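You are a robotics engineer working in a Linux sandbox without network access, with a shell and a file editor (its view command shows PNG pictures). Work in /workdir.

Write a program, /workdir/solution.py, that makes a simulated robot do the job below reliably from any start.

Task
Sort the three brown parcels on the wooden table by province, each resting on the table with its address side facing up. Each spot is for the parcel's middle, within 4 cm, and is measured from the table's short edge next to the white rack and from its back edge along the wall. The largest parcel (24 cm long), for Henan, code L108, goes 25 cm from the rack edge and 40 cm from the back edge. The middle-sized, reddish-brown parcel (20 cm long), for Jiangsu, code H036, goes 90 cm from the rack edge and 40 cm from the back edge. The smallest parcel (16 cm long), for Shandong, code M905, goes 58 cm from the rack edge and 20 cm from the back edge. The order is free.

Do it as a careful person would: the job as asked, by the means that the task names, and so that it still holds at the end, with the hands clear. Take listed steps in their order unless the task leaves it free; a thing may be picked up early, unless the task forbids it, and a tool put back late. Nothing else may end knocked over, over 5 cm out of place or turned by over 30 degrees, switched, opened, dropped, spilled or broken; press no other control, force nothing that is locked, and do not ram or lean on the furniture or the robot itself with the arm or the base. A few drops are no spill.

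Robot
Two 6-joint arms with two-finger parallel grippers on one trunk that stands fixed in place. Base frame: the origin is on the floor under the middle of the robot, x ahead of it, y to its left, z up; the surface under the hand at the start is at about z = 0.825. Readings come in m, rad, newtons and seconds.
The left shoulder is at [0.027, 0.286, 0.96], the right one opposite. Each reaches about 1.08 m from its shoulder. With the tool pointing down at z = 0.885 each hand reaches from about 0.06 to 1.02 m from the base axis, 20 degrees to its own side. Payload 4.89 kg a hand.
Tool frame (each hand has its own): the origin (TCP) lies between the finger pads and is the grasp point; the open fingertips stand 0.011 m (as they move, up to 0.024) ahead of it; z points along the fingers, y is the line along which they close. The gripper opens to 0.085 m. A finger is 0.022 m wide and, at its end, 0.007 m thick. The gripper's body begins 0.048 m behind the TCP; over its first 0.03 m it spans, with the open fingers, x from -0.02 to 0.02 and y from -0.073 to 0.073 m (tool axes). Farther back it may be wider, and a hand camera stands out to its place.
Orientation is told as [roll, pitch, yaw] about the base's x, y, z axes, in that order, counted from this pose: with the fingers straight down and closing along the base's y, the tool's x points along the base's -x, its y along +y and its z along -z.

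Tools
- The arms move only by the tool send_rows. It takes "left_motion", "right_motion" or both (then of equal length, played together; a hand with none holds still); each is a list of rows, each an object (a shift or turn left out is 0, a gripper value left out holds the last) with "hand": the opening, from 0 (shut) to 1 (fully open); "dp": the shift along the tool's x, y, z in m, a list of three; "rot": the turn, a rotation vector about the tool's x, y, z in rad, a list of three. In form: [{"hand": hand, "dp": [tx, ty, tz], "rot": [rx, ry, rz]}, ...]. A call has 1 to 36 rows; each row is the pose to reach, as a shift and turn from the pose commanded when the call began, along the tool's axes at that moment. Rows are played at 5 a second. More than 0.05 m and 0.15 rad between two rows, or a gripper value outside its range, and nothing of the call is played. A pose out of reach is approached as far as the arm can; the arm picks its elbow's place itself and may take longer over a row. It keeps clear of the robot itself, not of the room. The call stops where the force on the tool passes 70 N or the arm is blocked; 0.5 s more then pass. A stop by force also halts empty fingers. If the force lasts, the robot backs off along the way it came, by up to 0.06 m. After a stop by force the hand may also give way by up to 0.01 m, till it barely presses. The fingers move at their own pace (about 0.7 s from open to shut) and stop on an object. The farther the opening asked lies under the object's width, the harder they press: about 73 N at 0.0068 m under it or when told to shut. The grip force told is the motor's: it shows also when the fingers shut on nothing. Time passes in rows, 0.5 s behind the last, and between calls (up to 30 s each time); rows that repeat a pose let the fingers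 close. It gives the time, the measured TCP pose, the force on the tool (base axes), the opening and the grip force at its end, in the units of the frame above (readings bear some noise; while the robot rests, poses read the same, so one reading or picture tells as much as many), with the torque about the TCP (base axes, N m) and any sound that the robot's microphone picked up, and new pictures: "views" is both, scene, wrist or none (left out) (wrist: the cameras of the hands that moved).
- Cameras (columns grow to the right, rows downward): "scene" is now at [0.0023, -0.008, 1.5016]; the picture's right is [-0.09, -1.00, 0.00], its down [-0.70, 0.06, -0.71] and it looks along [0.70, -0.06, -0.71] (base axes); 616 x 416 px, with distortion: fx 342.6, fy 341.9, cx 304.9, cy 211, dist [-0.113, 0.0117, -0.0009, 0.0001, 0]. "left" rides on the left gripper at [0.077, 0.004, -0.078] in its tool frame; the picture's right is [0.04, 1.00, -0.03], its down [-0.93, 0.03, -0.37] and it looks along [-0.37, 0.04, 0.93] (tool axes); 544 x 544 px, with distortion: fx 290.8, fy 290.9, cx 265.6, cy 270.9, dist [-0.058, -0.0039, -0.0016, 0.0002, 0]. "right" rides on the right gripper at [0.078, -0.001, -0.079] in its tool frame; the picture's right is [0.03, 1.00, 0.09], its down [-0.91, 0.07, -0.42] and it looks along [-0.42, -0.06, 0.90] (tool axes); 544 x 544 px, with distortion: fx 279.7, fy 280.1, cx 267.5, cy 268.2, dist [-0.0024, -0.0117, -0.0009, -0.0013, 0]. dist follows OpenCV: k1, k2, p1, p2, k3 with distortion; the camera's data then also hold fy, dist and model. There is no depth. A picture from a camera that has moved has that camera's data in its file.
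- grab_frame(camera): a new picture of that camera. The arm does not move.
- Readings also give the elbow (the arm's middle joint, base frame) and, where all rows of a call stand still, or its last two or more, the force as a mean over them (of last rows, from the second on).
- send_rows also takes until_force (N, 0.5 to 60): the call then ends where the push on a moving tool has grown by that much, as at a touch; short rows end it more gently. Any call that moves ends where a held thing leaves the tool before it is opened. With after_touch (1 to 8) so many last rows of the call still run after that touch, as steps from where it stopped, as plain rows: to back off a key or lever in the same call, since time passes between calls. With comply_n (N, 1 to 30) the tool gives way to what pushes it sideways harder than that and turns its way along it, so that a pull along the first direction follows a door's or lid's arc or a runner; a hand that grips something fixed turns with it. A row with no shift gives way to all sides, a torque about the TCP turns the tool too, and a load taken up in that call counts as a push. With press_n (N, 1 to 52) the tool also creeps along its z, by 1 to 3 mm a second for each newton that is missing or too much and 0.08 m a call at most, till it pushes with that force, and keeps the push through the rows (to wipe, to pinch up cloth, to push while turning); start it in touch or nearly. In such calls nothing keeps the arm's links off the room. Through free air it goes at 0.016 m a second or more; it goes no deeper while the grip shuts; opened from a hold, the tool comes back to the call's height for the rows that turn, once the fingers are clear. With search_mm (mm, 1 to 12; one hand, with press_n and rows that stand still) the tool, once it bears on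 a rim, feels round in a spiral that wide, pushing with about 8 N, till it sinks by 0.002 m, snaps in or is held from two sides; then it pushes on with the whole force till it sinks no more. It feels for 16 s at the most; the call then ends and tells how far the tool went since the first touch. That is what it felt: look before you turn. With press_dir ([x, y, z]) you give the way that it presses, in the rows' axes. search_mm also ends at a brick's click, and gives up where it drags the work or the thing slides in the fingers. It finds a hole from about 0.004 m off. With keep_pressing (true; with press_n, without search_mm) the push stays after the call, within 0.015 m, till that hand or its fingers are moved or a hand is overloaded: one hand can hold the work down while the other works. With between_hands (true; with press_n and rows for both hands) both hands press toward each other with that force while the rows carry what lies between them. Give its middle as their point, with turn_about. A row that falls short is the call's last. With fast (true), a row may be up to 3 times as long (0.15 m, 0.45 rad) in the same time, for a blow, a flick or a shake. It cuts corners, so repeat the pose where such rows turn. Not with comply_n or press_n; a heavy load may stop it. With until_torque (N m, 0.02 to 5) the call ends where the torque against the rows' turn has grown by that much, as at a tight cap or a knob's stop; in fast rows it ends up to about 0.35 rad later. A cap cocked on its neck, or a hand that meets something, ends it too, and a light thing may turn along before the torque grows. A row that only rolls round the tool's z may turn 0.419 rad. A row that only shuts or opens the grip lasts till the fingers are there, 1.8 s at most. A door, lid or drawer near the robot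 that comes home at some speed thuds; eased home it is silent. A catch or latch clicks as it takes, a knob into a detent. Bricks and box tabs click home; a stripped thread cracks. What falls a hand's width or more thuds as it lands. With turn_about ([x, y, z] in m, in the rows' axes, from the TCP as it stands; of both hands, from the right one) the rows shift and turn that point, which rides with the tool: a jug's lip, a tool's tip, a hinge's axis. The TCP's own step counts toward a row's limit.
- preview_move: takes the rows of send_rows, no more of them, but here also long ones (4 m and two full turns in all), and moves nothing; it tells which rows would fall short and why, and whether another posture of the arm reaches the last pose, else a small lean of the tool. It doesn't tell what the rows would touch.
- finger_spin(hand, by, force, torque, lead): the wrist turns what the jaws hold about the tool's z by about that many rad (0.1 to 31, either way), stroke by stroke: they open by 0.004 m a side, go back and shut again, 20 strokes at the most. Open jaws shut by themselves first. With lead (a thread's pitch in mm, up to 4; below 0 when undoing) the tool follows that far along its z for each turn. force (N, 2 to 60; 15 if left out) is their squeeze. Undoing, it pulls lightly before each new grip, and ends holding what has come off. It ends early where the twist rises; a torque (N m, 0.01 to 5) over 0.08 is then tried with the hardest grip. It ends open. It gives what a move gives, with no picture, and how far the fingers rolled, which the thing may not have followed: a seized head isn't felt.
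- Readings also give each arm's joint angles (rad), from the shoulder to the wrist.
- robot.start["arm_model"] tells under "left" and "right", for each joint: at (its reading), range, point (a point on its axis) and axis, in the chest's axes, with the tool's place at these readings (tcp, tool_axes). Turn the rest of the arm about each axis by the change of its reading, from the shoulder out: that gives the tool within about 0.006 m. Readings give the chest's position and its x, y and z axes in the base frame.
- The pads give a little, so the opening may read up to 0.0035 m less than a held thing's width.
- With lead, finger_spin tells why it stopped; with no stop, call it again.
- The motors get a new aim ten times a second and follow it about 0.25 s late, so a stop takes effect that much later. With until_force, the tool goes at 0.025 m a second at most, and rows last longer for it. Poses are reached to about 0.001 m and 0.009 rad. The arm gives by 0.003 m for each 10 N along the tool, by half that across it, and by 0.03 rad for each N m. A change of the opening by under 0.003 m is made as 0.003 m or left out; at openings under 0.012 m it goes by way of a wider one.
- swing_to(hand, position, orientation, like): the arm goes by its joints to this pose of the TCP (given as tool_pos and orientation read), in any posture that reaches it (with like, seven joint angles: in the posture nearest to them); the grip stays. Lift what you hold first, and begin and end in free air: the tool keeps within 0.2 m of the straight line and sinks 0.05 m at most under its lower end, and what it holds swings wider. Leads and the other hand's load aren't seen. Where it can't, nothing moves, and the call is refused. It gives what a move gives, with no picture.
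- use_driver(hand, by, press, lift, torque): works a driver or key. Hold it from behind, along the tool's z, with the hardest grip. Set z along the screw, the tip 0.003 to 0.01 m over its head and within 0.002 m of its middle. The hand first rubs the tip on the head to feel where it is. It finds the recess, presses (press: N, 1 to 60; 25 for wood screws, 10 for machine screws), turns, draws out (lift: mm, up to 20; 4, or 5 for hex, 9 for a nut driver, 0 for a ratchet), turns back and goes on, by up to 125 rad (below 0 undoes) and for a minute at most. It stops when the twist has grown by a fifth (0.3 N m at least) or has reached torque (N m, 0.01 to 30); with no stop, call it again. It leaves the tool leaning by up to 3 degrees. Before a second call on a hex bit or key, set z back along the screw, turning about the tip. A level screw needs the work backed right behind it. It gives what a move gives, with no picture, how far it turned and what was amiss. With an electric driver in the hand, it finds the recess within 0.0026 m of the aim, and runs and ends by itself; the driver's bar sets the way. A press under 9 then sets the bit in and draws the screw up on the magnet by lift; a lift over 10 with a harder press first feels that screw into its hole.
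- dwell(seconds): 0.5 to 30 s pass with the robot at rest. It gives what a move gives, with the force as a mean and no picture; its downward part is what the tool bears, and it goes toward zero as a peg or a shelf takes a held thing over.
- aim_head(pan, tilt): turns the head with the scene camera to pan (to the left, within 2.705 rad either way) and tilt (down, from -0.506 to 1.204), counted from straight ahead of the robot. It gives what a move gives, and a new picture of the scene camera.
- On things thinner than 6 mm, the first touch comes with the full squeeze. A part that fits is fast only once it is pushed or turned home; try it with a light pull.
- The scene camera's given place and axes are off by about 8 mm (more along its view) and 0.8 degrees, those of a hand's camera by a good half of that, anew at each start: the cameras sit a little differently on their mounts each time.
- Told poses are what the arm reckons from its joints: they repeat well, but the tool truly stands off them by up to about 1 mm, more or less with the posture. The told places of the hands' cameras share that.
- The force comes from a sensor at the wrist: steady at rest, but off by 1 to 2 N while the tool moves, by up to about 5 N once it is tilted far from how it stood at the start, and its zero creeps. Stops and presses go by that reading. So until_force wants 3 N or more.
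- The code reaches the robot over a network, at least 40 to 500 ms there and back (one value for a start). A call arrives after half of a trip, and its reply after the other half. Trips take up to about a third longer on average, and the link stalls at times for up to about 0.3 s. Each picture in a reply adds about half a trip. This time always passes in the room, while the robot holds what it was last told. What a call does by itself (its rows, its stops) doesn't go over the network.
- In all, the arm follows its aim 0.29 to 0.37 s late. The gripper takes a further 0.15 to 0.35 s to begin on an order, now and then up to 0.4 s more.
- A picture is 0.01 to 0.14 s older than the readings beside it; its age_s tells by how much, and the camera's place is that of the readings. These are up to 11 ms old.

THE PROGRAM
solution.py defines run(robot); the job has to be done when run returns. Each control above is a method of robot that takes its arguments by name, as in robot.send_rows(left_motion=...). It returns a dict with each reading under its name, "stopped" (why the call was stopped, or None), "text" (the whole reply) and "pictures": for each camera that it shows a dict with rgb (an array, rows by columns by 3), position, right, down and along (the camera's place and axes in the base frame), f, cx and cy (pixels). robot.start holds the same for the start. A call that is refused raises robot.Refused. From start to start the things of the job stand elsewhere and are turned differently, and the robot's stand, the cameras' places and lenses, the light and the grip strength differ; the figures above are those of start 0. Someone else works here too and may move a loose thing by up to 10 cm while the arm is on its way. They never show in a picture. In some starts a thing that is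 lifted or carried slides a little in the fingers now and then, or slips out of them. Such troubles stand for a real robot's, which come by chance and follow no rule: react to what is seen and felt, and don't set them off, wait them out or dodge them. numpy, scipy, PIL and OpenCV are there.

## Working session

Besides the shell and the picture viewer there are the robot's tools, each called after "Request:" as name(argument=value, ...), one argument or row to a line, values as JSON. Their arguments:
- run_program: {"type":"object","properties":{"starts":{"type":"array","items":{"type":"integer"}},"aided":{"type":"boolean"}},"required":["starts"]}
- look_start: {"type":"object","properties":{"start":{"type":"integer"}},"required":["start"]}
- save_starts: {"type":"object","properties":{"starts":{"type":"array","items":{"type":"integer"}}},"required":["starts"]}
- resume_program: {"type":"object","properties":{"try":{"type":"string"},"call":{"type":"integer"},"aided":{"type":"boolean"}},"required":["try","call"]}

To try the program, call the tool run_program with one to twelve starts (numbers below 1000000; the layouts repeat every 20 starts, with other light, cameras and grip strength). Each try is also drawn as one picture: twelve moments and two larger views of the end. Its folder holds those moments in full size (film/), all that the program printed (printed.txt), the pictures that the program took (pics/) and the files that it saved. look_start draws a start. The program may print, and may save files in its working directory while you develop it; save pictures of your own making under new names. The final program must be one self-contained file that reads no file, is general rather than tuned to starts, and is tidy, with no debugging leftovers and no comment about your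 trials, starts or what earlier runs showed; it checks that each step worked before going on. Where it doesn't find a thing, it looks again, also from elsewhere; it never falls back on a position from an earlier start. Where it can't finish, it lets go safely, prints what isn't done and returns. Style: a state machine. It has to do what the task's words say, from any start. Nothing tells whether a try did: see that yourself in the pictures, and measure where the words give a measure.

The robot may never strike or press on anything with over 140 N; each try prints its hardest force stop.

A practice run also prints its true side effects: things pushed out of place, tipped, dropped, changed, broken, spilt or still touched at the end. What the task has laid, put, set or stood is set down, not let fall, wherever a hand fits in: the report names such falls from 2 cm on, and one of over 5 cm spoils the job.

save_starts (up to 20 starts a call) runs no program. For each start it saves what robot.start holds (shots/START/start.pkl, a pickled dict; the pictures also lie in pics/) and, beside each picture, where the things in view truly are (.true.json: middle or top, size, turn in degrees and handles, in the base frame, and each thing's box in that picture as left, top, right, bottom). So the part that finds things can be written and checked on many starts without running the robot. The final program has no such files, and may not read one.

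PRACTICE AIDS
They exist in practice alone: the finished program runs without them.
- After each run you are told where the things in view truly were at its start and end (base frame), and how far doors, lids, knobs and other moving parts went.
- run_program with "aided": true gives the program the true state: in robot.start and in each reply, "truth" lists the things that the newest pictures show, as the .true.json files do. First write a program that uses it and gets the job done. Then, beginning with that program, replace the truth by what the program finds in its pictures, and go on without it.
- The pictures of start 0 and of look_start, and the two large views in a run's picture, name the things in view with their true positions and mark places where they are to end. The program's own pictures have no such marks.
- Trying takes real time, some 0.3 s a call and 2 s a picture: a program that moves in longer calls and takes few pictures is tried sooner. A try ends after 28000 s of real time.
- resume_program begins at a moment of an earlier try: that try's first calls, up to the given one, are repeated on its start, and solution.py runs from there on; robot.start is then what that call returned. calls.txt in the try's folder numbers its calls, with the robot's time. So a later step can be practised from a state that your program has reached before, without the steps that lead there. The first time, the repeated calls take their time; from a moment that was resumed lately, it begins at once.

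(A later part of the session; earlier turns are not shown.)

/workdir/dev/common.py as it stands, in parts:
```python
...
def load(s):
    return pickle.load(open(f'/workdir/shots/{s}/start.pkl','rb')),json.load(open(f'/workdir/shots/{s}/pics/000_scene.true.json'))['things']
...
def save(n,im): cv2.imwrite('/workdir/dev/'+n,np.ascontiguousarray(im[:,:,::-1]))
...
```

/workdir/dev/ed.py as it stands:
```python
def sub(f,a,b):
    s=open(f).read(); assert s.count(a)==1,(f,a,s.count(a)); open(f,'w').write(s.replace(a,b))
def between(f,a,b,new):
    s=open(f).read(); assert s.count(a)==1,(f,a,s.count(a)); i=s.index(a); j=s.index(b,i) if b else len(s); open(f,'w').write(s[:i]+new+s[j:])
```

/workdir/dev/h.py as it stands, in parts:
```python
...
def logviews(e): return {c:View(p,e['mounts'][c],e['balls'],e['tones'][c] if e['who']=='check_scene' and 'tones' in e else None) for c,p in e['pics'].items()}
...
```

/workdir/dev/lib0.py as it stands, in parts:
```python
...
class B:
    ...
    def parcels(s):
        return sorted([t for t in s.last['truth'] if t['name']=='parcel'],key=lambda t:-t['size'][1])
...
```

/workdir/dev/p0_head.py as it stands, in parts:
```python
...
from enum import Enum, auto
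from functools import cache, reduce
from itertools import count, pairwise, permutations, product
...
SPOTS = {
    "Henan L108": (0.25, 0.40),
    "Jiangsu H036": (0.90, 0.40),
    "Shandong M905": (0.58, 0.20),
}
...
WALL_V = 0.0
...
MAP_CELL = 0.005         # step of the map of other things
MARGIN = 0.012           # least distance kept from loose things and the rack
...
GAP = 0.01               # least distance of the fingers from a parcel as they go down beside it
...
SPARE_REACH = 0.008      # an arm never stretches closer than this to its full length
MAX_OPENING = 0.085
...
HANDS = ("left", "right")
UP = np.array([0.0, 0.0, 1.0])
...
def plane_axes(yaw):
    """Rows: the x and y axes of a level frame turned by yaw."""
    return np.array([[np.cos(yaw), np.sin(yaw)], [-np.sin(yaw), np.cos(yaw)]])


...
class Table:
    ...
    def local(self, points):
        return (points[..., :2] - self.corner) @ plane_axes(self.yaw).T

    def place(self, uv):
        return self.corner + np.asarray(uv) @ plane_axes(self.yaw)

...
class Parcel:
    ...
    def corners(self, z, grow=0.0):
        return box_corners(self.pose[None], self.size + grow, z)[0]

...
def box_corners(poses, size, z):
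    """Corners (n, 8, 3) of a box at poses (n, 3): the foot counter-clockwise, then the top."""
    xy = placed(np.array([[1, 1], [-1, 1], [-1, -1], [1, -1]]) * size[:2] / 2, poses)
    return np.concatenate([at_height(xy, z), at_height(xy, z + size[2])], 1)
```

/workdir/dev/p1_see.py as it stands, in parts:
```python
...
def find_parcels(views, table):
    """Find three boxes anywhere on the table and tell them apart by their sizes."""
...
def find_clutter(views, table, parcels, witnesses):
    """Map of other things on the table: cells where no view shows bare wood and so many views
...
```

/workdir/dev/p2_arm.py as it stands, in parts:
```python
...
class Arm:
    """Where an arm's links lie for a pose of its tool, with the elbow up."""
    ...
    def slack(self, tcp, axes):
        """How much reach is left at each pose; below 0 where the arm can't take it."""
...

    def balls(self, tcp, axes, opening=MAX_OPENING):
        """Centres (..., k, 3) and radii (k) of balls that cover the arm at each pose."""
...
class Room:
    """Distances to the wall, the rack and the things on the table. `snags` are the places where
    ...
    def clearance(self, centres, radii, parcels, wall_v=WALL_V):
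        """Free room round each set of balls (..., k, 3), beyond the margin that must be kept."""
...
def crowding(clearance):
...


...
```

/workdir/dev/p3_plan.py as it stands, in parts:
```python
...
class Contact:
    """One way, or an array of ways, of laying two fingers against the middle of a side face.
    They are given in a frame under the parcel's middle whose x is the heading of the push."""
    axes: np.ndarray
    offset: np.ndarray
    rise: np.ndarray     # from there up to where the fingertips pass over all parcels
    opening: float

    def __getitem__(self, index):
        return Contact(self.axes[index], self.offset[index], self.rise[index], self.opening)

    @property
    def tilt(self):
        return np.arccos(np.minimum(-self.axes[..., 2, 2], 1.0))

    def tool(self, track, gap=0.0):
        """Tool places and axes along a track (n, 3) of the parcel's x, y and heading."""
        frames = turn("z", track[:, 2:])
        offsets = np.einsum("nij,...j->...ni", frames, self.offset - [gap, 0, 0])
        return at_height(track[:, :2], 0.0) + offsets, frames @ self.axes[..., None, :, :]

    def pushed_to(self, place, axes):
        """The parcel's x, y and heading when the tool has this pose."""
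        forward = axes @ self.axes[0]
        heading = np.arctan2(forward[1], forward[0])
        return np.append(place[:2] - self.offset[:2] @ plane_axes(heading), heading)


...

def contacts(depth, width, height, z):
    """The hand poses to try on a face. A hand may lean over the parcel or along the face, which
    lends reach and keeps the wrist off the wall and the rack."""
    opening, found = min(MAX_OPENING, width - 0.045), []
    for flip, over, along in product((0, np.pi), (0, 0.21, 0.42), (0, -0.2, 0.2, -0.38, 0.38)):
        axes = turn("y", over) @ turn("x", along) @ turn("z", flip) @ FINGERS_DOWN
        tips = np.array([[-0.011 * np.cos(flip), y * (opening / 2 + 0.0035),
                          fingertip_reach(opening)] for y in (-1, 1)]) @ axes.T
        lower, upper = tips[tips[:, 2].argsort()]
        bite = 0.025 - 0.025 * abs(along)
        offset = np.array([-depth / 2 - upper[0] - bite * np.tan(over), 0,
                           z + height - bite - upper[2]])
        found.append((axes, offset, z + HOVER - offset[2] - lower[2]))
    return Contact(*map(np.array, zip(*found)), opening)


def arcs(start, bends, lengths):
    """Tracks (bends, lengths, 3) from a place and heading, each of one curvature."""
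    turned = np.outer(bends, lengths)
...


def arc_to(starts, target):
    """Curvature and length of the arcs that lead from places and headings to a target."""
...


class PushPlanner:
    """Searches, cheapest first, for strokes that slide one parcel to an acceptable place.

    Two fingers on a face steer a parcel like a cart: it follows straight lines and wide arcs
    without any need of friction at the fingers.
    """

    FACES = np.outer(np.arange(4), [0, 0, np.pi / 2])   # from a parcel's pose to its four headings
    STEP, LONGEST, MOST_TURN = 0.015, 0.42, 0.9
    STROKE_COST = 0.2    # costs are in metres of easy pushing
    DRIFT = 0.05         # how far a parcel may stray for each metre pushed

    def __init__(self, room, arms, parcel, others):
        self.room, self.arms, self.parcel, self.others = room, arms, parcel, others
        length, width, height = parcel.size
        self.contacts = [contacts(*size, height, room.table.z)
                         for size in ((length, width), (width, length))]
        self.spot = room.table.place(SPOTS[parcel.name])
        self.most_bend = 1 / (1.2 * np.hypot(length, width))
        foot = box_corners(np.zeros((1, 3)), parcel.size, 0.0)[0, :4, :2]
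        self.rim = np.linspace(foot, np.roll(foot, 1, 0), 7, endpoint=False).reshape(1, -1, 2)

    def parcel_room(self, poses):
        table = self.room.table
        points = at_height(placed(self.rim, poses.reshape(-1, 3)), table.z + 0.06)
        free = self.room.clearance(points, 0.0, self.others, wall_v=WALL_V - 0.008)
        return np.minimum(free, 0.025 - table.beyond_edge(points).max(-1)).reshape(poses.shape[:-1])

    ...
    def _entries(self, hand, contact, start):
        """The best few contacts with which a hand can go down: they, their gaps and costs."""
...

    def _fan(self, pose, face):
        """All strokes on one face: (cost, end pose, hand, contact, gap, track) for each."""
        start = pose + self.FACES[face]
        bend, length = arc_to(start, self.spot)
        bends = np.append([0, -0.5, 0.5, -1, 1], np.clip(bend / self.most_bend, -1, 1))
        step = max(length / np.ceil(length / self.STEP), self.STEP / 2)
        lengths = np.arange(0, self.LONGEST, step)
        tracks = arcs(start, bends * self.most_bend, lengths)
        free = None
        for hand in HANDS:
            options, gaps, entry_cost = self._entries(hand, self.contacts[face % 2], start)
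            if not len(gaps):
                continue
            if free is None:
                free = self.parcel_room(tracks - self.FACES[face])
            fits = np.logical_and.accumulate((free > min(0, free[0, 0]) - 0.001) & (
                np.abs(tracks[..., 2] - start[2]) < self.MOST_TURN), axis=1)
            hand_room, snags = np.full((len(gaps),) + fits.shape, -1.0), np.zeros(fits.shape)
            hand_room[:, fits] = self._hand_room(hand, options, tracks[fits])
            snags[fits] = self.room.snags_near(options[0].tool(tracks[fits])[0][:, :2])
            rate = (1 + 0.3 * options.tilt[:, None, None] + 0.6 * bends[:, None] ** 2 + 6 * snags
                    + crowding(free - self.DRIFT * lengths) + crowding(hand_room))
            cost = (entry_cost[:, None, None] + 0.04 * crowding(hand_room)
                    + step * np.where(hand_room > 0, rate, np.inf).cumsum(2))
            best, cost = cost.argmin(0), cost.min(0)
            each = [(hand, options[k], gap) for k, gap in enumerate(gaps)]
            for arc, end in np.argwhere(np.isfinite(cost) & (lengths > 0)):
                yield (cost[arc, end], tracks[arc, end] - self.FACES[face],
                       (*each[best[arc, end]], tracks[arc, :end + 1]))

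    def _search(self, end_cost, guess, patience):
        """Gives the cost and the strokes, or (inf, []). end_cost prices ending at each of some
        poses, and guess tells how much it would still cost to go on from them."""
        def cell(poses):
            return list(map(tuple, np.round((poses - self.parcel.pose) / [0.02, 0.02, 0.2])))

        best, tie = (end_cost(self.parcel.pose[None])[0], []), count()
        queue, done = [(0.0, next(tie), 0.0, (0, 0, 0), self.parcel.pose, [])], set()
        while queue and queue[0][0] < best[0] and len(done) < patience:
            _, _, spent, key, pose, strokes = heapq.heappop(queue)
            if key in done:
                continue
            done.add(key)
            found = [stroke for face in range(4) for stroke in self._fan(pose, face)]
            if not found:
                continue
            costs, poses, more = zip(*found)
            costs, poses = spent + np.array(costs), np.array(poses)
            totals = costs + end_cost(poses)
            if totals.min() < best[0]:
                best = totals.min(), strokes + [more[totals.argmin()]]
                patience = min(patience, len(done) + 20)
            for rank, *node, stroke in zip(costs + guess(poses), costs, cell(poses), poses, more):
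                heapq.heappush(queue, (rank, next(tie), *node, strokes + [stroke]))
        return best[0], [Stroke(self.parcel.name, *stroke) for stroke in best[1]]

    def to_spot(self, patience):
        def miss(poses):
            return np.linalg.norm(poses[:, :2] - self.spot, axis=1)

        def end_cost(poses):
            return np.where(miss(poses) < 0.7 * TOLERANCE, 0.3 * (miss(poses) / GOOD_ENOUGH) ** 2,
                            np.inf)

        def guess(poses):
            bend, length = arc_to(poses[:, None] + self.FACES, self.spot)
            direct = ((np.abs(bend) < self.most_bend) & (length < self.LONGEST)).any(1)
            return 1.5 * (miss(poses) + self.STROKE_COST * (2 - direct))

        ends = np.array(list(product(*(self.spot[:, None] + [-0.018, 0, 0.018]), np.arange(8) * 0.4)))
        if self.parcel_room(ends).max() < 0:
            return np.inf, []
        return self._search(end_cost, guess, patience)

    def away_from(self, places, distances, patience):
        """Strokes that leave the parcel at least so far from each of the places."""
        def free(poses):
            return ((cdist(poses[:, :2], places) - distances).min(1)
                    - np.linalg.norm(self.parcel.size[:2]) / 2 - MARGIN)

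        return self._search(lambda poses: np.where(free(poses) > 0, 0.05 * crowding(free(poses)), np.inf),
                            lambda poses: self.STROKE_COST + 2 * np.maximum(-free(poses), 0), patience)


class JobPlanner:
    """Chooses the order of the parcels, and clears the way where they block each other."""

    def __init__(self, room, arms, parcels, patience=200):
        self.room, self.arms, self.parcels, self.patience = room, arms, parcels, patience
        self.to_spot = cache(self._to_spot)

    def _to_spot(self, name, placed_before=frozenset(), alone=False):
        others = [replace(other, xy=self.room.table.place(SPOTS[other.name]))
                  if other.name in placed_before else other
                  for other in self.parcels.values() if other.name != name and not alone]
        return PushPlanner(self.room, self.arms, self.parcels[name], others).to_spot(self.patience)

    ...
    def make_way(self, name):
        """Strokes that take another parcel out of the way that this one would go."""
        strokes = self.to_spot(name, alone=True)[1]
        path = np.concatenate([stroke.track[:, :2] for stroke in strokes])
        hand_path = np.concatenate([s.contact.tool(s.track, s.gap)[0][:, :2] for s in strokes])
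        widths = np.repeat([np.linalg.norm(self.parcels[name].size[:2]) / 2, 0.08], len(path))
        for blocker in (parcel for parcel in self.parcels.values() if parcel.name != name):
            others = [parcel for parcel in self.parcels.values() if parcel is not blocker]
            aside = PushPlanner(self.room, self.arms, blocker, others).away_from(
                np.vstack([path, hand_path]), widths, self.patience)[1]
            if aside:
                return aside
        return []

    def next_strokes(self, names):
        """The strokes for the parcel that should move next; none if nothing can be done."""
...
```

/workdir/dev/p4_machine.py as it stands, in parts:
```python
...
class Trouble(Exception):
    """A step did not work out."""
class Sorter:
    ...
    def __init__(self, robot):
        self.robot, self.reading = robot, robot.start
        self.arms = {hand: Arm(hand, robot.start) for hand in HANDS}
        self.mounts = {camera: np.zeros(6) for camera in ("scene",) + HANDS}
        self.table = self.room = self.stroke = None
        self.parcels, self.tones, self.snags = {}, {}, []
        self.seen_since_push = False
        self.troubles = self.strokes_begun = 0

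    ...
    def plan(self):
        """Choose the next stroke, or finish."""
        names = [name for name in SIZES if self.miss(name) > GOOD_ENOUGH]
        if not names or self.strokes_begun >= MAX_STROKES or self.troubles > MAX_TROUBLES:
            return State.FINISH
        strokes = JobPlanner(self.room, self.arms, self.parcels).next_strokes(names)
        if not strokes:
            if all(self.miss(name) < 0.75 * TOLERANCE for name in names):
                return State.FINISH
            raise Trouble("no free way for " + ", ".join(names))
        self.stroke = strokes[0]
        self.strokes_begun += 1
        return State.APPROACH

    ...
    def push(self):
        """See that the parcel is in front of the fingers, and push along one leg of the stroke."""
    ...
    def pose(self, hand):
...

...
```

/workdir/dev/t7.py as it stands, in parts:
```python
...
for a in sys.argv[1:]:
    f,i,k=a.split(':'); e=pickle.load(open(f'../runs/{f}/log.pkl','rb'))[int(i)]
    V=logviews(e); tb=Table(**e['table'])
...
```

View /workdir/runs/018_start13/film.png

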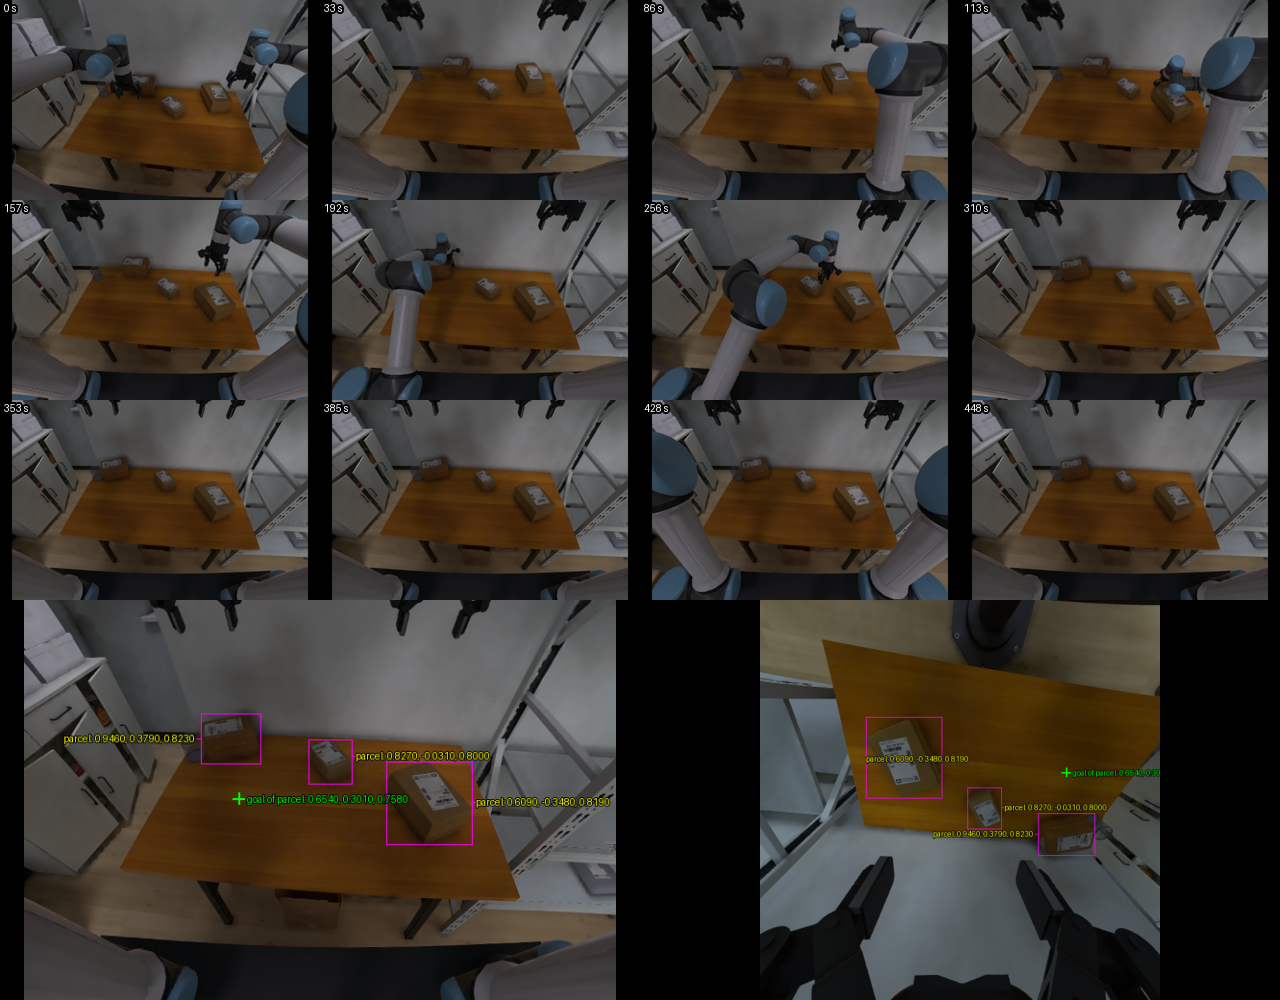

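```bash
cd /workdir/dev && export OMP_NUM_THREADS=1 && cat > t9.py <<'EOF'
from h import *
# top-down drawing of a logged survey and why entries fail
f,i,k=sys.argv[1].split(':'); L=[e for e in pickle.load(open(f'../runs/{f}/log.pkl','rb')) if e['who']=='survey']; e=L[int(i)]
V=list(logviews(e).values()); tb=Table(**e['table']); P,a=find_parcels(V,tb); cl=find_clutter(V,tb,P,1); room=Room(tb,cl)
d=load(0)[0]; arms={h:Arm(h,d) for h in HANDS}
p=[p for n,p in P.items() if n[0]==k][0]; O=[o for o in P.values() if o is not p]
pp=PushPlanner(room,arms,p,O); print('uv',tb.local(p.xy),'yaw',np.degrees(p.yaw-tb.yaw),'room',pp.parcel_room(p.pose[None]))
for face in range(4):
  start=p.pose+pp.FACES[face]; c=pp.contacts[face%2]
  for h in HANDS:
    arm=arms[h]; tcp,ax=c.tool(start[None],GAP)
    a=room.clearance(*arm.balls(tcp,ax,c.opening),O)[:,0]; b=arm.slack(tcp+c.rise[:,None,None]*UP,ax)[:,0]-SPARE_REACH
    w=-plane_axes(tb.yaw)[1]@ax[:,0,:2]; ok=(w[:,0]<.35)&(w[:,2]>-.1)
    j=np.minimum(a,b).argmax(); print('heading',round(np.degrees(start[2]-tb.yaw)%360),h,'best',j,'clear',a[j].round(3),'slack',b[j].round(3),ok[j],'n',len(pp._entries(h,c,start)[1]))
im=np.repeat((255-cl.T*120).astype(np.uint8)[...,None],3,2); im=cv2.resize(im,None,fx=4,fy=4,interpolation=0)
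px=lambda xy: np.round(tb.local(xy)/MAP_CELL*4).astype(np.int32)
for q in P.values(): cv2.polylines(im,[px(q.corners(0)[:4])],True,(150,80,0),2); cv2.circle(im,tuple(px(tb.place(SPOTS[q.name]))),8,(0,150,0),2)
cost,S=pp.to_spot(200); print(cost)
for s in S: cv2.polylines(im,[px(s.track)],False,(255,0,0),2); cv2.polylines(im,[px(s.contact.tool(s.track)[0])],False,(0,0,255),1)
save('v.png',im)
EOF
python3 t9.py 018_start13:6:J
```

```text
uv [0.99942353 0.10716981] yaw 21.92109719392026 room [0.01036068]
heading 22 left best 13 clear 0.009 slack 0.076 True n 3
heading 22 right best 3 clear 0.006 slack -0.169 False n 0
heading 112 left best 24 clear -0.009 slack -0.008 True n 0
heading 112 right best 28 clear -0.024 slack -0.273 True n 0
heading 202 left best 25 clear -0.03 slack 0.019 False n 0
heading 202 right best 14 clear -0.038 slack -0.237 True n 0
heading 292 left best 2 clear 0.058 slack 0.067 True n 3
heading 292 right best 4 clear 0.058 slack -0.179 False n 0
inf
```

View /workdir/dev/v.png

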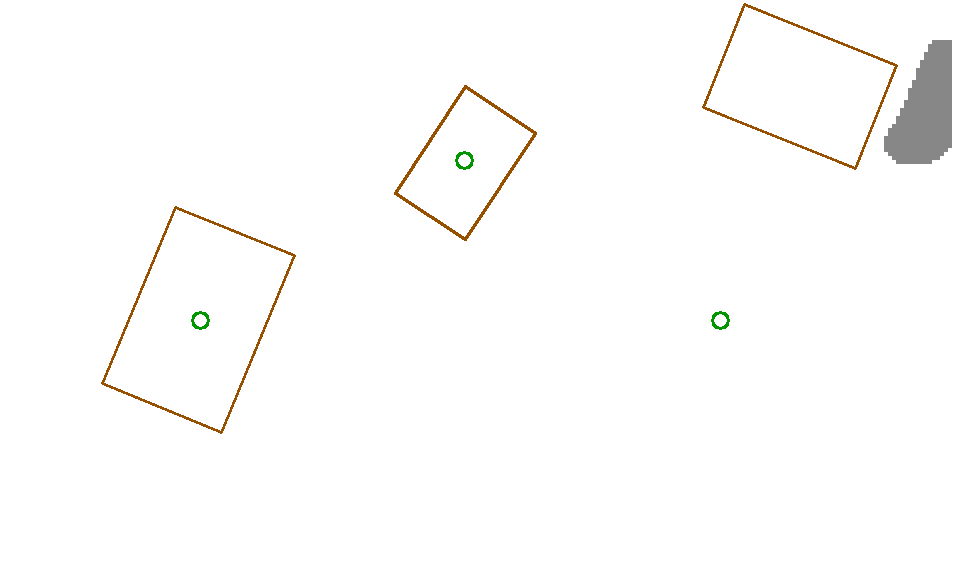

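```bash
cd /workdir/runs && ls; grep -l press_n */calls.txt; for d in 001* 002* 003*; do echo == $d; head -c 1500 $d/printed.txt; head -c 600 $d/calls.txt; done
```

```text
002_start0
003_start18
004_start18
005_start1
005_start13
005_start14
005_start2
005_start3
005_start4
005_start5
005_start9
006_start18
007_start0
007_start13
008_start13
009_start0
010_start7
011_start0
011_start13
011_start17
011_start6
012_start17
013_start1
013_start13
013_start2
013_start3
013_start4
013_start5
014_start18
014_start38
014_start58
018_start11
018_start12
018_start13
018_start5
== 001*
== 002_start0
time: 9.1
left_tool_pos: [0.58, 0.1552, 1.0764]
left_orientation: [0.0, 0.002, 0.0]
left_ft_force: [0.0, 0.0, 0.2]
left_torque: [0.0, 0.0, 0.0]
left_gripper_width: 0.0853
left_finger_force: 0.1
left_joint angles: [0.239, 0.192, 0.0, 1.531, 1.719, 1.569, 0.239]
left_elbow: [0.137, 0.3939, 1.3771]
right_tool_pos: [0.5099, -0.8892, 0.9926]
right_orientation: [0.0, 0.0, 0.0]
right_ft_force: [0.3, 0.0, 0.2]
right_torque: [-0.01, 0.04, 0.0]
right_gripper_width: 0.0853
right_finger_force: 0.1
right_joint angles: [-1.014, 0.393, 0.0, 1.485, 1.876, 1.571, -1.014]
right_elbow: [0.1522, -0.5538, 1.353]
chest position: [-0.0001, -0.0, 0.9599]
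chest axes: [[1.0, 0.0, 0.0], [0.0, 1.0, 0.0], [0.0, 0.0, 1.0]]
head pan, tilt: [0.002, 0.201]
{'stopped': None, 'time': 9.1, 'left_tool_pos': [0.58, 0.1552, 1.0764], 'left_orientation': [0.0, 0.002, 0.0], 'left_ft_force': [0.0, 0.0, 0.2], 'left_torque': [0.0, 0.0, 0.0], 'left_gripper_width': 0.0853, 'left_finger_force': 0.1, 'left_joint angles': [0.239, 0.192, 0.0, 1.531, 1.719, 1.569, 0.239], 'left_elbow': [0.137, 0.3939, 1.3771], 'right_tool_pos': [0.5099, -0.8892, 0.9926], 'right_orientation': [0.0, 0.0, 0.0], 'right_ft_force': [0.3, 0.0, 0.2], 'right_torque': [-0.01, 0.04, 0.0], 'right_gripper_width': 0.0853, 'right_finger_force': 0.1, 'right_joint angles': [-1.014, 0.393, 0.0, 1.485, 1.876, 1.571, -1.014], 'right_elbow': [0.1522, -0.5538, 1.353], 'chest position': [-0.0001, -0.0, 0.9599], 'chest axes': [[1.0, 0.0, 0.0], [0.0, 1.0, 0.0], [0.0, 1 1.6 s aim_head
2 3.2 s aim_head
3 4.8 s aim_head
4 7.2 s aim_head
5 9.1 s aim_head
== 003_start18
{'name': 'parcel', 'centre': [0.701, -0.417, 0.801], 'size': [0.161, 0.238, 0.113], 'yaw': -151.0, 'tilt': 0, 'foot_top_z': [0.745, 0.858]}
above 3.5 [0.7006, -0.4166, 0.8982] [-0.002, 0.002, -0.002] F [0.1, 0.2, 0.6] T [-0.03, 0.01, 0.01] None
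touch 6.4 [0.7013, -0.4169, 0.8688] [0.0, 0.0, -0.002] F [-0.2, 0.0, 0.7] T [-0.01, -0.02, 0.02] stopped in row 10 (right hand): the force on the tool changed by as much as was asked; the commanded pose now lies on the row's line, as far along as the tool got
time: 6.4
left_tool_pos: [0.5447, 0.1322, 1.0073]
left_orientation: [0.0, 0.0, 0.0]
left_ft_force: [-0.1, -0.2, 0.0]
left_torque: [0.01, -0.02, -0.02]
left_gripper_width: 0.0853
left_finger_force: 0.0
left_joint angles: [0.295, 0.183, 0.0, 1.723, 1.906, 1.571, 0.295]
left_elbow: [0.1321, 0.3911, 1.3781]
right_tool_pos: [0.7013, -0.4169, 0.8688]
right_orientation: [0.0, 0.0, -0.002]
right_ft_force: [-0.2, 0.0, 0.7]
right_torque: [-0.01, -0.02, 0.02]
right_gripper_width: 0.0853
right_finger_force: 0.6
right_joint angles: [-0.206, 0.501, 0.0, 1.672, 2.173, 1.571, -0.202]
right_elbow: [0.2611, -0.455, 1.333]
right joints allow a turn about the tool's z of: [3.142, -2.793]
chest position: [0.0001, 0.0001, 0.9599]
chest axes: [[1.0, 0.0, 0.0], [0.0, 1.0, 0.0], [0.0, 0.0, 1.0]]
head pan, tilt: [-0.066, 0.707]
stopped in row 10 (right hand): the force on the tool changed by as much as was asked; the commanded pose now lies on the row's line, as far along as the tool got
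press 8.3 [0.7013,1 2.0 s send_rows
2 3.5 s send_rows
3 6.4 s send_rows
4 8.3 s send_rows
5 10.9 s send_rows
6 13.5 s send_rows
7 15.0 s send_rows
8 17.1 s send_rows
9 18.7 s send_rows
10 21.5 s send_rows
11 23.5 s send_rows
12 26.0 s send_rows
13 28.6 s send_rows
14 30.1 s send_rows
15 32.8 s send_rows
16 34.5 s send_rows
17 37.2 s send_rows
18 39.2 s send_rows
19 41.7 s send_rows
20 44.2 s send_rows
21 45.8 s send_rowshead: cannot open '001*/printed.txt' for reading: No such file or directory
head: cannot open '001*/calls.txt' for reading: No such file or directory
```

```bash
cd /workdir/runs && grep -v -E '^(left|right|chest|head|time|stopped)' 003_start18/printed.txt | cut -c1-170 | head -40; echo ======; cut -c1-170 004_start18/printed.txt | head -50
```

```text
{'name': 'parcel', 'centre': [0.701, -0.417, 0.801], 'size': [0.161, 0.238, 0.113], 'yaw': -151.0, 'tilt': 0, 'foot_top_z': [0.745, 0.858]}
above 3.5 [0.7006, -0.4166, 0.8982] [-0.002, 0.002, -0.002] F [0.1, 0.2, 0.6] T [-0.03, 0.01, 0.01] None
touch 6.4 [0.7013, -0.4169, 0.8688] [0.0, 0.0, -0.002] F [-0.2, 0.0, 0.7] T [-0.01, -0.02, 0.02] stopped in row 10 (right hand): the force on the tool changed by as much 
press 8.3 [0.7013, -0.4168, 0.8684] [-0.002, -0.002, -0.002] F [-3.3, 0.5, 13.0] T [-0.01, 0.09, 0.01] None
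drag 10.9 [0.6446, -0.4169, 0.8685] [0.0, -0.007, -0.003] F [6.9, 0.8, 11.7] T [0.05, 0.09, -0.04] None
    {'name': 'parcel', 'centre': [0.644, -0.417, 0.801], 'size': [0.161, 0.238, 0.113], 'yaw': -151.0, 'tilt': 0, 'foot_top_z': [0.745, 0.857]}
drag 13.5 [0.5832, -0.4174, 0.8684] [-0.001, -0.003, -0.003] F [5.0, 0.1, 10.3] T [0.04, 0.11, -0.01] None
    {'name': 'parcel', 'centre': [0.583, -0.418, 0.801], 'size': [0.161, 0.238, 0.113], 'yaw': -151.0, 'tilt': 0, 'foot_top_z': [0.745, 0.857]}
    {'name': 'parcel', 'centre': [0.583, -0.418, 0.801], 'size': [0.161, 0.238, 0.113], 'yaw': -151.0, 'tilt': 0, 'foot_top_z': [0.745, 0.858]}
{'name': 'parcel', 'centre': [0.693, 0.134, 0.805], 'size': [0.139, 0.205, 0.12], 'yaw': -67.0, 'tilt': 0, 'foot_top_z': [0.745, 0.865]}
above 18.7 [0.6932, 0.134, 0.9048] [0.0, 0.0, 0.0] F [0.0, -0.1, 0.3] T [0.0, -0.02, 0.0] None
touch 21.5 [0.6932, 0.134, 0.8763] [0.0, 0.0, 0.0] F [-0.8, 0.3, 3.5] T [-0.04, -0.02, 0.0] stopped in row 10 (left hand): the force on the tool changed by as much as was
press 23.5 [0.693, 0.1343, 0.8758] [0.0, -0.002, 0.0] F [-3.0, 0.8, 11.1] T [0.06, 0.03, -0.01] None
drag 26.0 [0.6363, 0.1347, 0.8758] [0.0, -0.007, 0.0] F [6.2, 0.3, 11.6] T [0.04, 0.02, -0.01] None
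    {'name': 'parcel', 'centre': [0.636, 0.135, 0.805], 'size': [0.139, 0.205, 0.12], 'yaw': -67.0, 'tilt': 0, 'foot_top_z': [0.745, 0.865]}
drag 28.6 [0.576, 0.1344, 0.8757] [-0.002, -0.007, 0.0] F [5.8, -1.4, 12.3] T [0.0, 0.12, -0.01] None
    {'name': 'parcel', 'centre': [0.576, 0.134, 0.805], 'size': [0.139, 0.205, 0.12], 'yaw': -67.0, 'tilt': 0, 'foot_top_z': [0.745, 0.865]}
    {'name': 'parcel', 'centre': [0.576, 0.134, 0.805], 'size': [0.139, 0.205, 0.12], 'yaw': -67.0, 'tilt': 0, 'foot_top_z': [0.745, 0.865]}
{'name': 'parcel', 'centre': [0.612, -0.164, 0.782], 'size': [0.105, 0.16, 0.075], 'yaw': -92.0, 'tilt': 0, 'foot_top_z': [0.745, 0.82]}
above 34.5 [0.6121, -0.1637, 0.8597] [-0.002, 0.002, -0.002] F [0.2, 0.0, 0.5] T [0.0, 0.02, 0.01] None
touch 37.2 [0.6127, -0.1636, 0.8313] [0.005, 0.0, -0.002] F [-0.4, 1.0, 1.4] T [-0.13, -0.07, 0.01] stopped in row 10 (right hand): the force on the tool changed by as mu
press 39.2 [0.6127, -0.164, 0.8306] [0.002, -0.002, -0.003] F [-3.2, -1.6, 12.0] T [-0.19, 0.02, 0.0] None
drag 41.7 [0.5546, -0.1636, 0.8304] [0.002, -0.004, -0.002] F [3.7, 0.0, 10.7] T [-0.18, 0.1, 0.03] None
    {'name': 'parcel', 'centre': [0.554, -0.163, 0.782], 'size': [0.105, 0.16, 0.075], 'yaw': -92.0, 'tilt': 0, 'foot_top_z': [0.745, 0.82]}
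drag 44.2 [0.4949, -0.1639, 0.8302] [0.004, -0.004, -0.002] F [4.0, 0.3, 10.9] T [-0.17, 0.13, 0.02] None
    {'name': 'parcel', 'centre': [0.495, -0.163, 0.782], 'size': [0.105, 0.16, 0.075], 'yaw': -92.0, 'tilt': 0, 'foot_top_z': [0.745, 0.82]}
    {'name': 'parcel', 'centre': [0.494, -0.163, 0.782], 'size': [0.105, 0.16, 0.075], 'yaw': -92.0, 'tilt': 0, 'foot_top_z': [0.745, 0.82]}
======
None [0.48, -0.3001, 1.2796] [-0.042, -0.274, 0.0, 1.534, 1.508, 1.555, -0.038]
None [0.48, -0.3001, 1.2796] [-0.042, -0.274, 0.0, 1.534, 1.51, 1.555, -0.038]
None [0.5499, -0.1497, 1.1995] [0.532, 0.421, 0.0, 0.981, 0.913, 2.241, 0.707]
None [0.5506, -0.2464, 1.2003] [0.478, 0.424, 0.0, 1.131, 0.567, 2.588, 1.058]
None [0.5534, -0.2466, 1.2003] [0.476, 0.429, 0.0, 1.124, 0.565, 2.59, 1.056]
```

```bash
cd /workdir/runs && for d in 005_*; do echo == $d; cut -c1-210 $d/printed.txt | head -9; done; echo; cut -c1-200 006_start18/printed.txt | head -14
```

```text
== 005_start1
0 touch 0.014| N24.7 F1.5 slip1 yaw0 t0| N13.1 F8.3 slip1 yaw0 t0| N6.8 F1.9 slip1 yaw0 t0| N4.0 F0.8 slip43 yaw0 t0|
1 touch 0.014| N22.9 F10.9 slip1 yaw0 t0| N13.2 F6.2 slip1 yaw0 t0| N6.1 F3.4 slip15 yaw0 t0| N3.0 F2.4 slip24 yaw0 t0|
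== 005_start13
0 touch 0.015| N22.8 F7.6 slip1 yaw0 t0| N12.3 F7.2 slip1 yaw0 t0| N4.7 F2.6 slip6 yaw0 t0| N3.9 F1.2 slip32 yaw0 t0|
1 touch 0.014| N23.7 F9.1 slip1 yaw0 t0| N12.4 F5.4 slip0 yaw0 t0| N5.8 F4.0 slip1 yaw0 t0| N3.3 F2.6 slip2 yaw-1 t0|
== 005_start14
0 touch 0.015| N23.7 F9.9 slip2 yaw0 t0| N12.9 F7.5 slip4 yaw1 t0| N5.9 F4.0 slip8 yaw1 t0| N4.3 F3.4 slip33 yaw1 t0|
1 touch 0.014| N23.6 F6.0 slip1 yaw0 t0| N13.1 F7.1 slip1 yaw0 t0| N6.0 F2.6 slip11 yaw0 t0| N1.6 F-0.0 slip39 yaw0 t0|
== 005_start2
0 touch 0.014| N23.2 F14.3 slip14 yaw6 t0| N12.1 F5.2 slip45 yaw6 t0| N2.5 F1.2 slip9 yaw6 t0|stopped in row 4 (right hand): the held thing left the tool; the commanded pose is now the measured one N4.3 F4.1 sl
1 touch 0.015| N29.6 F10.5 slip29 yaw0 t14| N14.3 F8.8 slip48 yaw0 t0| N11.4 F4.1 slip42 yaw0 t5| N-0.9 F-0.9 slip50 yaw0 t0|
== 005_start3
0 touch 0.014| N24.0 F17.5 slip25 yaw-7 t0| N8.0 F5.2 slip49 yaw-7 t0| N2.1 F-0.8 slip16 yaw-7 t0|stopped in row 5 (right hand): the held thing left the tool; the commanded pose is now the measured one N3.7 F3.
1 touch 0.014| N24.1 F5.9 slip11 yaw0 t0| N8.7 F4.7 slip46 yaw0 t0| N5.2 F-3.1 slip7 yaw0 t0|stopped in row 3 (left hand): the held thing left the tool; the commanded pose is now the measured one N3.3 F2.1 slip
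== 005_start4
moved [0.877, -0.198, 0.801] [0.877, -0.198, 0.801] [0.894, -0.133, 0.801]
0 touch 0.014| N23.5 F9.7 slip1 yaw0 t0| N12.2 F7.6 slip1 yaw0 t0| N6.3 F3.5 slip46 yaw0 t0| N0.7 F0.3 slip47 yaw0 t0|
1 touch 0.014| N22.9 F7.4 slip3 yaw0 t0| N11.4 F5.1 slip2 yaw0 t0| N5.4 F3.3 slip3 yaw0 t0| N1.2 F1.0 slip30 yaw-1 t0|
== 005_start5
0 touch 0.014| N19.6 F11.0 slip46 yaw0 t0| N6.0 F-1.1 slip40 yaw0 t0|stopped in row 7 (right hand): the held thing left the tool; the commanded pose is now the measured one N8.8 F5.2 slip49 yaw0 t0| N4.0 F2.6 s
1 touch 0.015| N27.4 F15.7 slip32 yaw4 t3| N9.7 F4.4 slip44 yaw4 t0| N4.7 F-0.9 slip11 yaw4 t0|stopped in row 4 (left hand): the held thing left the tool; the commanded pose is now the measured one N3.7 F2.5 sl
== 005_start9
moved [0.786, -0.326, 0.803] [0.786, -0.326, 0.803] [0.833, -0.301, 0.803]
0 touch 0.015| N23.0 F10.1 slip1 yaw-1 t0| N12.1 F1.8 slip3 yaw1 t0| N5.6 F5.1 slip24 yaw0 t0| N1.8 F2.9 slip50 yaw0 t0|
1 touch 0.015| N15.0 F9.0 slip47 yaw1 t0| N14.2 F4.4 slip46 yaw1 t0| N9.2 F2.4 slip6 yaw1 t0|stopped in row 3 (left hand): the held thing left the tool; the commanded pose is now the measured one N1.9 F2.9 slip

0 0.010700000000000043 True [0.03, -0.06, 0.01] [-0.4, -0.4, 1.5]
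0.5 0.014700000000000046 True [0.09, 0.1, 0.07] [0.3, -0.1, 1.9]
0.7 0.015499999999999958 True [0.14, 0.15, 0.05] [-0.1, -0.7, 1.6]
0.9 0.015499999999999958 True [0.12, 0.45, 0.14] [-1.0, -1.2, 3.5]
wall 0.01853022652321301 stopped in row 19 (left hand): the force on the tool changed by as much as was asked; the commanded pose now lies on the row's line, as far along as the tool got [0.016, 1.014
{'stopped': None, 'text': 'left hand would fall short: row 9, 10, 11 (row 9: joint 3 at its end (1 is at the shoulder); short by 0.012 m and 0.0 rad; no clear posture reaches the last pose from here; 
[0.8146 0.099  1.0016] [-0.002, 0.0, -0.002] 0.73 None
[0.8291 0.099  1.0016] [-0.002, 0.0, -0.002] 0.635 None
[0.8442 0.0992 1.0014] [-0.002, 0.0, -0.002] 0.524 None
[0.8598 0.0991 1.0014] [-0.002, -0.002, -0.002] 0.379 None
[0.8746 0.0989 1.0011] [-0.002, -0.002, -0.002] 0.117 None
[0.8769 0.1    1.0004] [-0.002, -0.002, -0.002] 0.042 None
.0]
right_torque: [-0.03, -0.03, -0.01]
```

```bash
cd /workdir/dev && export OMP_NUM_THREADS=1 && cat > e.py <<'EOF'
from ed import *
f='p3_plan.py'
sub(f,'''of laying two fingers against the middle of a side face.
    They are given in a frame under the parcel's middle whose x is the heading of the push."""''','''of laying two fingers against a side face. They are given
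    in a frame on the floor under the parcel's middle, whose x is the heading of the push."""''')
between(f,'def contacts(','    for flip, over','''def contacts(depth, height, z, opening, aside):
    """The hand poses to try on a face, so far to the left of its middle. A hand may lean over the
    parcel or along the face, which lends reach and keeps the wrist off the wall and the rack."""
    found = []
''')
sub(f,'bite * np.tan(over), 0,','bite * np.tan(over), aside,')
between(f,'    Two fingers on a face steer','    def parcel_room','''    Two spread fingers in the middle of a face steer a parcel like a cart: it follows straight
    lines and wide arcs without any need of friction at the fingers. Where that is not enough,
    `nudges` allows short pushes near the end of a face, which swing the parcel round.
    """

    FACES = np.outer(np.arange(4), [0, 0, np.pi / 2])   # from a parcel's pose to its four headings
    STEP, LONGEST, LONGEST_NUDGE, MOST_TURN = 0.015, 0.42, 0.07, 0.9
    STROKE_COST = 0.2    # costs are in metres of easy pushing
    DRIFT = 0.05         # how far a parcel may stray for each metre pushed

    def __init__(self, room, arms, parcel, others, nudges):
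        self.room, self.arms, self.parcel, self.others = room, arms, parcel, others
        self.sides = (0, -1, 1) if nudges else (0,)
        self.spot = room.table.place(SPOTS[parcel.name])
        self.diagonal = np.linalg.norm(parcel.size[:2])
        self.most_bend = 1 / (1.2 * self.diagonal)
        foot = box_corners(np.zeros((1, 3)), parcel.size, 0.0)[0, :4, :2]
        self.rim = np.linspace(foot, np.roll(foot, 1, 0), 7, endpoint=False).reshape(1, -1, 2)

''')
sub(f,'def contacts(','@cache\ndef contacts(')
between(f,'    def _fan(self','            if not len(gaps)','''    def _choices(self, start, face, side):
        """The contacts, curvatures and lengths of the strokes on the middle or an end of a face."""
        (depth, width), height = np.roll(self.parcel.size[:2], face), self.parcel.size[2]
        aside = side * (width / 2 - 0.03)
        opening = 0.02 if side else min(MAX_OPENING, width - 0.045)
        contact = contacts(depth, height, self.room.table.z, opening, aside)
        if side:
            return (contact, np.array([-5.5 * aside / self.diagonal ** 2]),
                    np.arange(0, self.LONGEST_NUDGE, self.STEP))
        bend, length = arc_to(start, self.spot)
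        bends = np.append([0, -0.5, 0.5, -1, 1], np.clip(bend / self.most_bend, -1, 1))
        step = max(length / np.ceil(length / self.STEP), self.STEP / 2)
        return contact, bends * self.most_bend, np.arange(0, self.LONGEST, step)

    def _fan(self, pose, face, side):
        """All strokes on one part of a face: their costs, end poses and descriptions."""
        start = pose + self.FACES[face]
        contact, bends, lengths = self._choices(start, face, side)
        tracks, free = arcs(start, bends, lengths), None
        for hand in HANDS:
            options, gaps, entry_cost = self._entries(hand, contact, start)
''')
sub(f,'''            rate = (1 + 0.3 * options.tilt[:, None, None] + 0.6 * bends[:, None] ** 2 + 6 * snags
                    + crowding(free - self.DRIFT * lengths) + crowding(hand_room))''','''            rate = (1 + 0.3 * options.tilt[:, None, None] + (bends[:, None] * self.diagonal) ** 2
                    + 6 * snags + crowding(free - self.DRIFT * lengths) + crowding(hand_room))''')
sub(f,'+ step * np.where','+ lengths[1] * np.where')
sub(f,'found = [stroke for face in range(4) for stroke in self._fan(pose, face)]','''found = [stroke for face, side in product(range(4), self.sides)
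                     for stroke in self._fan(pose, face, side)]''')
sub(f,'''    def __init__(self, room, arms, parcels, patience=200):
        self.room, self.arms, self.parcels, self.patience = room, arms, parcels, patience
''','''    def __init__(self, room, arms, parcels, nudges):
        self.table, self.parcels = room.table, parcels
        self.planner = partial(PushPlanner, room, arms, nudges=nudges)
''')
sub(f,'xy=self.room.table.place(SPOTS[other.name])','xy=self.table.place(SPOTS[other.name])')
sub(f,'PushPlanner(self.room, self.arms, self.parcels[name], others).to_spot(self.patience)','self.planner(self.parcels[name], others).to_spot()')
sub(f,'''            aside = PushPlanner(self.room, self.arms, blocker, others).away_from(
                np.vstack([path, hand_path]), widths, self.patience)[1]
''','''            aside = self.planner(blocker, others).away_from(np.vstack([path, hand_path]), widths)[1]
''')
sub(f,'def _search(self, end_cost, guess, patience):','def _search(self, end_cost, guess, patience=200):')
sub(f,'def to_spot(self, patience):','def to_spot(self):')
sub(f,'self._search(end_cost, guess, patience)','self._search(end_cost, guess)')
between(f,'    def away_from(','class JobPlanner','''    def away_from(self, places, distances):
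        """Strokes that leave the parcel at least so far from each of the places."""
        def free(poses):
            return (cdist(poses[:, :2], places) - distances).min(1) - self.diagonal / 2 - MARGIN

        def end_cost(poses):
            return np.where(free(poses) > 0, 0.05 * crowding(free(poses)), np.inf)

        def guess(poses):
            return self.STROKE_COST + 2 * np.maximum(-free(poses), 0)

        return self._search(end_cost, guess)


''')
sub(f,'''        ends = np.array(list(product(*(self.spot[:, None] + [-0.018, 0, 0.018]), np.arange(8) * 0.4)))
        if self.parcel_room(ends).max() < 0:''','''        ends = product(*(self.spot[:, None] + [-0.018, 0, 0.018]), np.arange(8) * 0.4)
        if self.parcel_room(np.array(list(ends))).max() < 0:''')
sub(f,'wall_v=WALL_V - 0.008)','self.wall_v)')
sub(f,'''.reshape(1, -1, 2)

''','''.reshape(1, -1, 2)
        # A corner that swings a little into the wall just slides along it.
        self.wall_v = min(WALL_V, room.table.local(parcel.corners(0.0))[:, 1].min()) - 0.01

''')
sub('p0_head.py','cache, reduce','cache, partial, reduce')
f='p4_machine.py'
sub(f,'''JobPlanner(self.room, self.arms, self.parcels).next_strokes(names)''','''JobPlanner(self.room, self.arms, self.parcels, self.nudges).next_strokes(names)''')
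sub(f,'''            raise Trouble("no free way for " +''','''            self.nudges = True
            raise Trouble("no free way for " +''')
sub(f,'self.seen_since_push = False\n        self.troubles','self.seen_since_push = self.nudges = False\n        self.troubles')
sub('t9.py','PushPlanner(room,arms,p,O)','PushPlanner(room,arms,p,O,True)')
sub('t9.py','c=pp.contacts[face%2]','c=pp._choices(start,face,0)[0]')
EOF
python3 e.py; time python3 t9.py 018_start13:6:J
```

```text
uv [0.99942353 0.10716981] yaw 21.92109719392026 room [0.01036068]
heading 22 left best 13 clear 0.009 slack 0.076 True n 3
heading 22 right best 3 clear 0.006 slack -0.169 False n 0
heading 112 left best 24 clear -0.009 slack -0.008 True n 0
heading 112 right best 28 clear -0.024 slack -0.273 True n 0
heading 202 left best 25 clear -0.03 slack 0.019 False n 0
heading 202 right best 14 clear -0.038 slack -0.237 True n 0
heading 292 left best 2 clear 0.058 slack 0.067 True n 3
heading 292 right best 4 clear 0.058 slack -0.179 False n 0Traceback (most recent call last):
  File "/workdir/dev/t9.py", line 18, in <module>
    cost,S=pp.to_spot(200); print(cost)
           ~~~~~~~~~~^^^^^
TypeError: PushPlanner.to_spot() takes 1 positional argument but 2 were given

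real	0m6.084s
user	0m5.738s
sys	0m0.252s
```

View /workdir/dev/v.png

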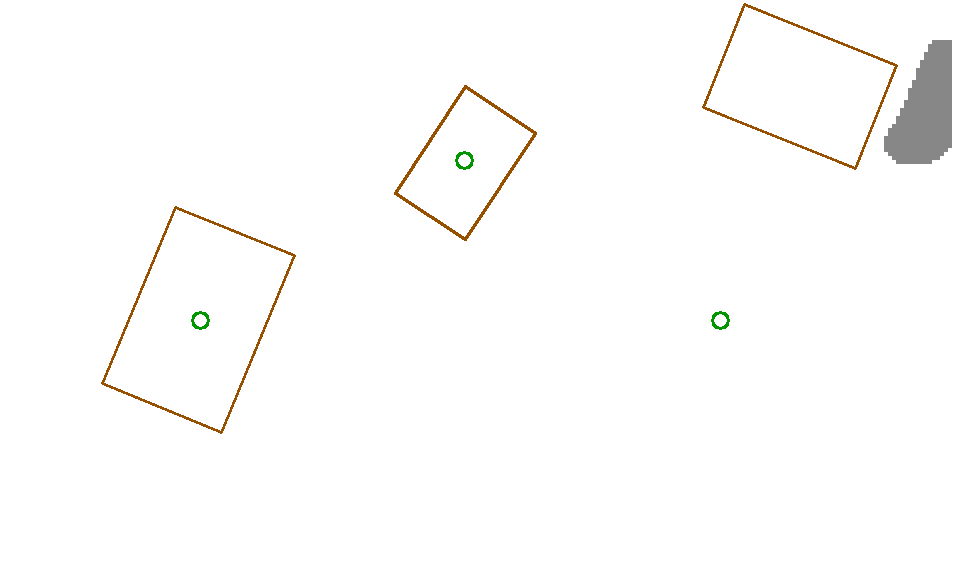

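```bash
cd /workdir/dev && export OMP_NUM_THREADS=1 && cat > why.py <<'EOF'
from h import *
def why(room,arms,P,k,cl):
  tb=room.table; p=[p for n,p in P.items() if n[0]==k][0]; O=[o for o in P.values() if o is not p]
  pp=PushPlanner(room,arms,p,O,True); print('uv',tb.local(p.xy),'yaw',np.degrees(p.yaw-tb.yaw),'room',pp.parcel_room(p.pose[None]))
  for face in range(4):
    start=p.pose+pp.FACES[face]; print('heading',round(np.degrees(start[2]-tb.yaw)%360),end=': ')
    for side in (0,-1,1):
      c=pp._choices(start,face,side)[0]; R=[]
      for h in HANDS:
        arm=arms[h]; tcp,ax=c.tool(start[None],GAP)
        a=room.clearance(*arm.balls(tcp,ax,c.opening),O)[:,0]; b=arm.slack(tcp+c.rise[:,None,None]*UP,ax)[:,0]-SPARE_REACH
        j=np.minimum(a,b).argmax(); R.append((min(a[j],b[j]),'%s#%d clear %d slack %d'%(h[0],j,1000*a[j],1000*b[j])))
      print(max(R)[1],'n',len(list(pp._fan(p.pose,face,side))),end=' | ')
    print()
  im=np.repeat((255-cl.T*120).astype(np.uint8)[...,None],3,2); im=cv2.resize(im,None,fx=2,fy=2,interpolation=0)
  px=lambda xy: np.round(tb.local(xy)/MAP_CELL*2).astype(np.int32)
  for q in P.values(): cv2.polylines(im,[px(q.corners(0)[:4])],True,(150,80,0),2); cv2.circle(im,tuple(px(tb.place(SPOTS[q.name]))),4,(0,150,0),2)
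  cost,S=pp.to_spot(); print(cost,len(S))
  for s in S: cv2.polylines(im,[px(s.track)],False,(255,0,0),2); cv2.polylines(im,[px(s.contact.tool(s.track)[0])],False,(0,0,255),1)
  cv2.rectangle(im,(0,0),(im.shape[1]-1,im.shape[0]-1),(0,0,0))
  return im
EOF
cat > t9.py <<'EOF'
from why import *
f,i,k=sys.argv[1].split(':'); L=[e for e in pickle.load(open(f'../runs/{f}/log.pkl','rb')) if e['who']=='survey']; e=L[int(i)]
V=list(logviews(e).values()); tb=Table(**e['table']); P,a=find_parcels(V,tb); cl=find_clutter(V,tb,P,1); room=Room(tb,cl)
d=load(0)[0]; arms={h:Arm(h,d) for h in HANDS}
save('v.png',why(room,arms,P,k,cl))
EOF
time python3 t9.py 018_start13:6:J
```

```text
uv [0.99942353 0.10716981] yaw 21.92109719392026 room [0.01036068]
heading 22: l#13 clear 9 slack 75 n 0 | l#13 clear -10 slack 44 n 0 | l#13 clear 57 slack 115 n 0 | 
heading 112: l#24 clear -8 slack -7 n 0 | l#28 clear -4 slack 9 n 0 | l#29 clear -26 slack 17 n 0 | 
heading 202: l#25 clear -29 slack 19 n 0 | l#9 clear -25 slack 155 n 0 | l#25 clear -27 slack -22 n 0 | 
heading 292: l#2 clear 57 slack 66 n 4 | l#1 clear 57 slack 77 n 0 | l#4 clear 28 slack 79 n 0 | 
inf 0
real	0m5.783s
user	0m5.583s
sys	0m0.204s
```

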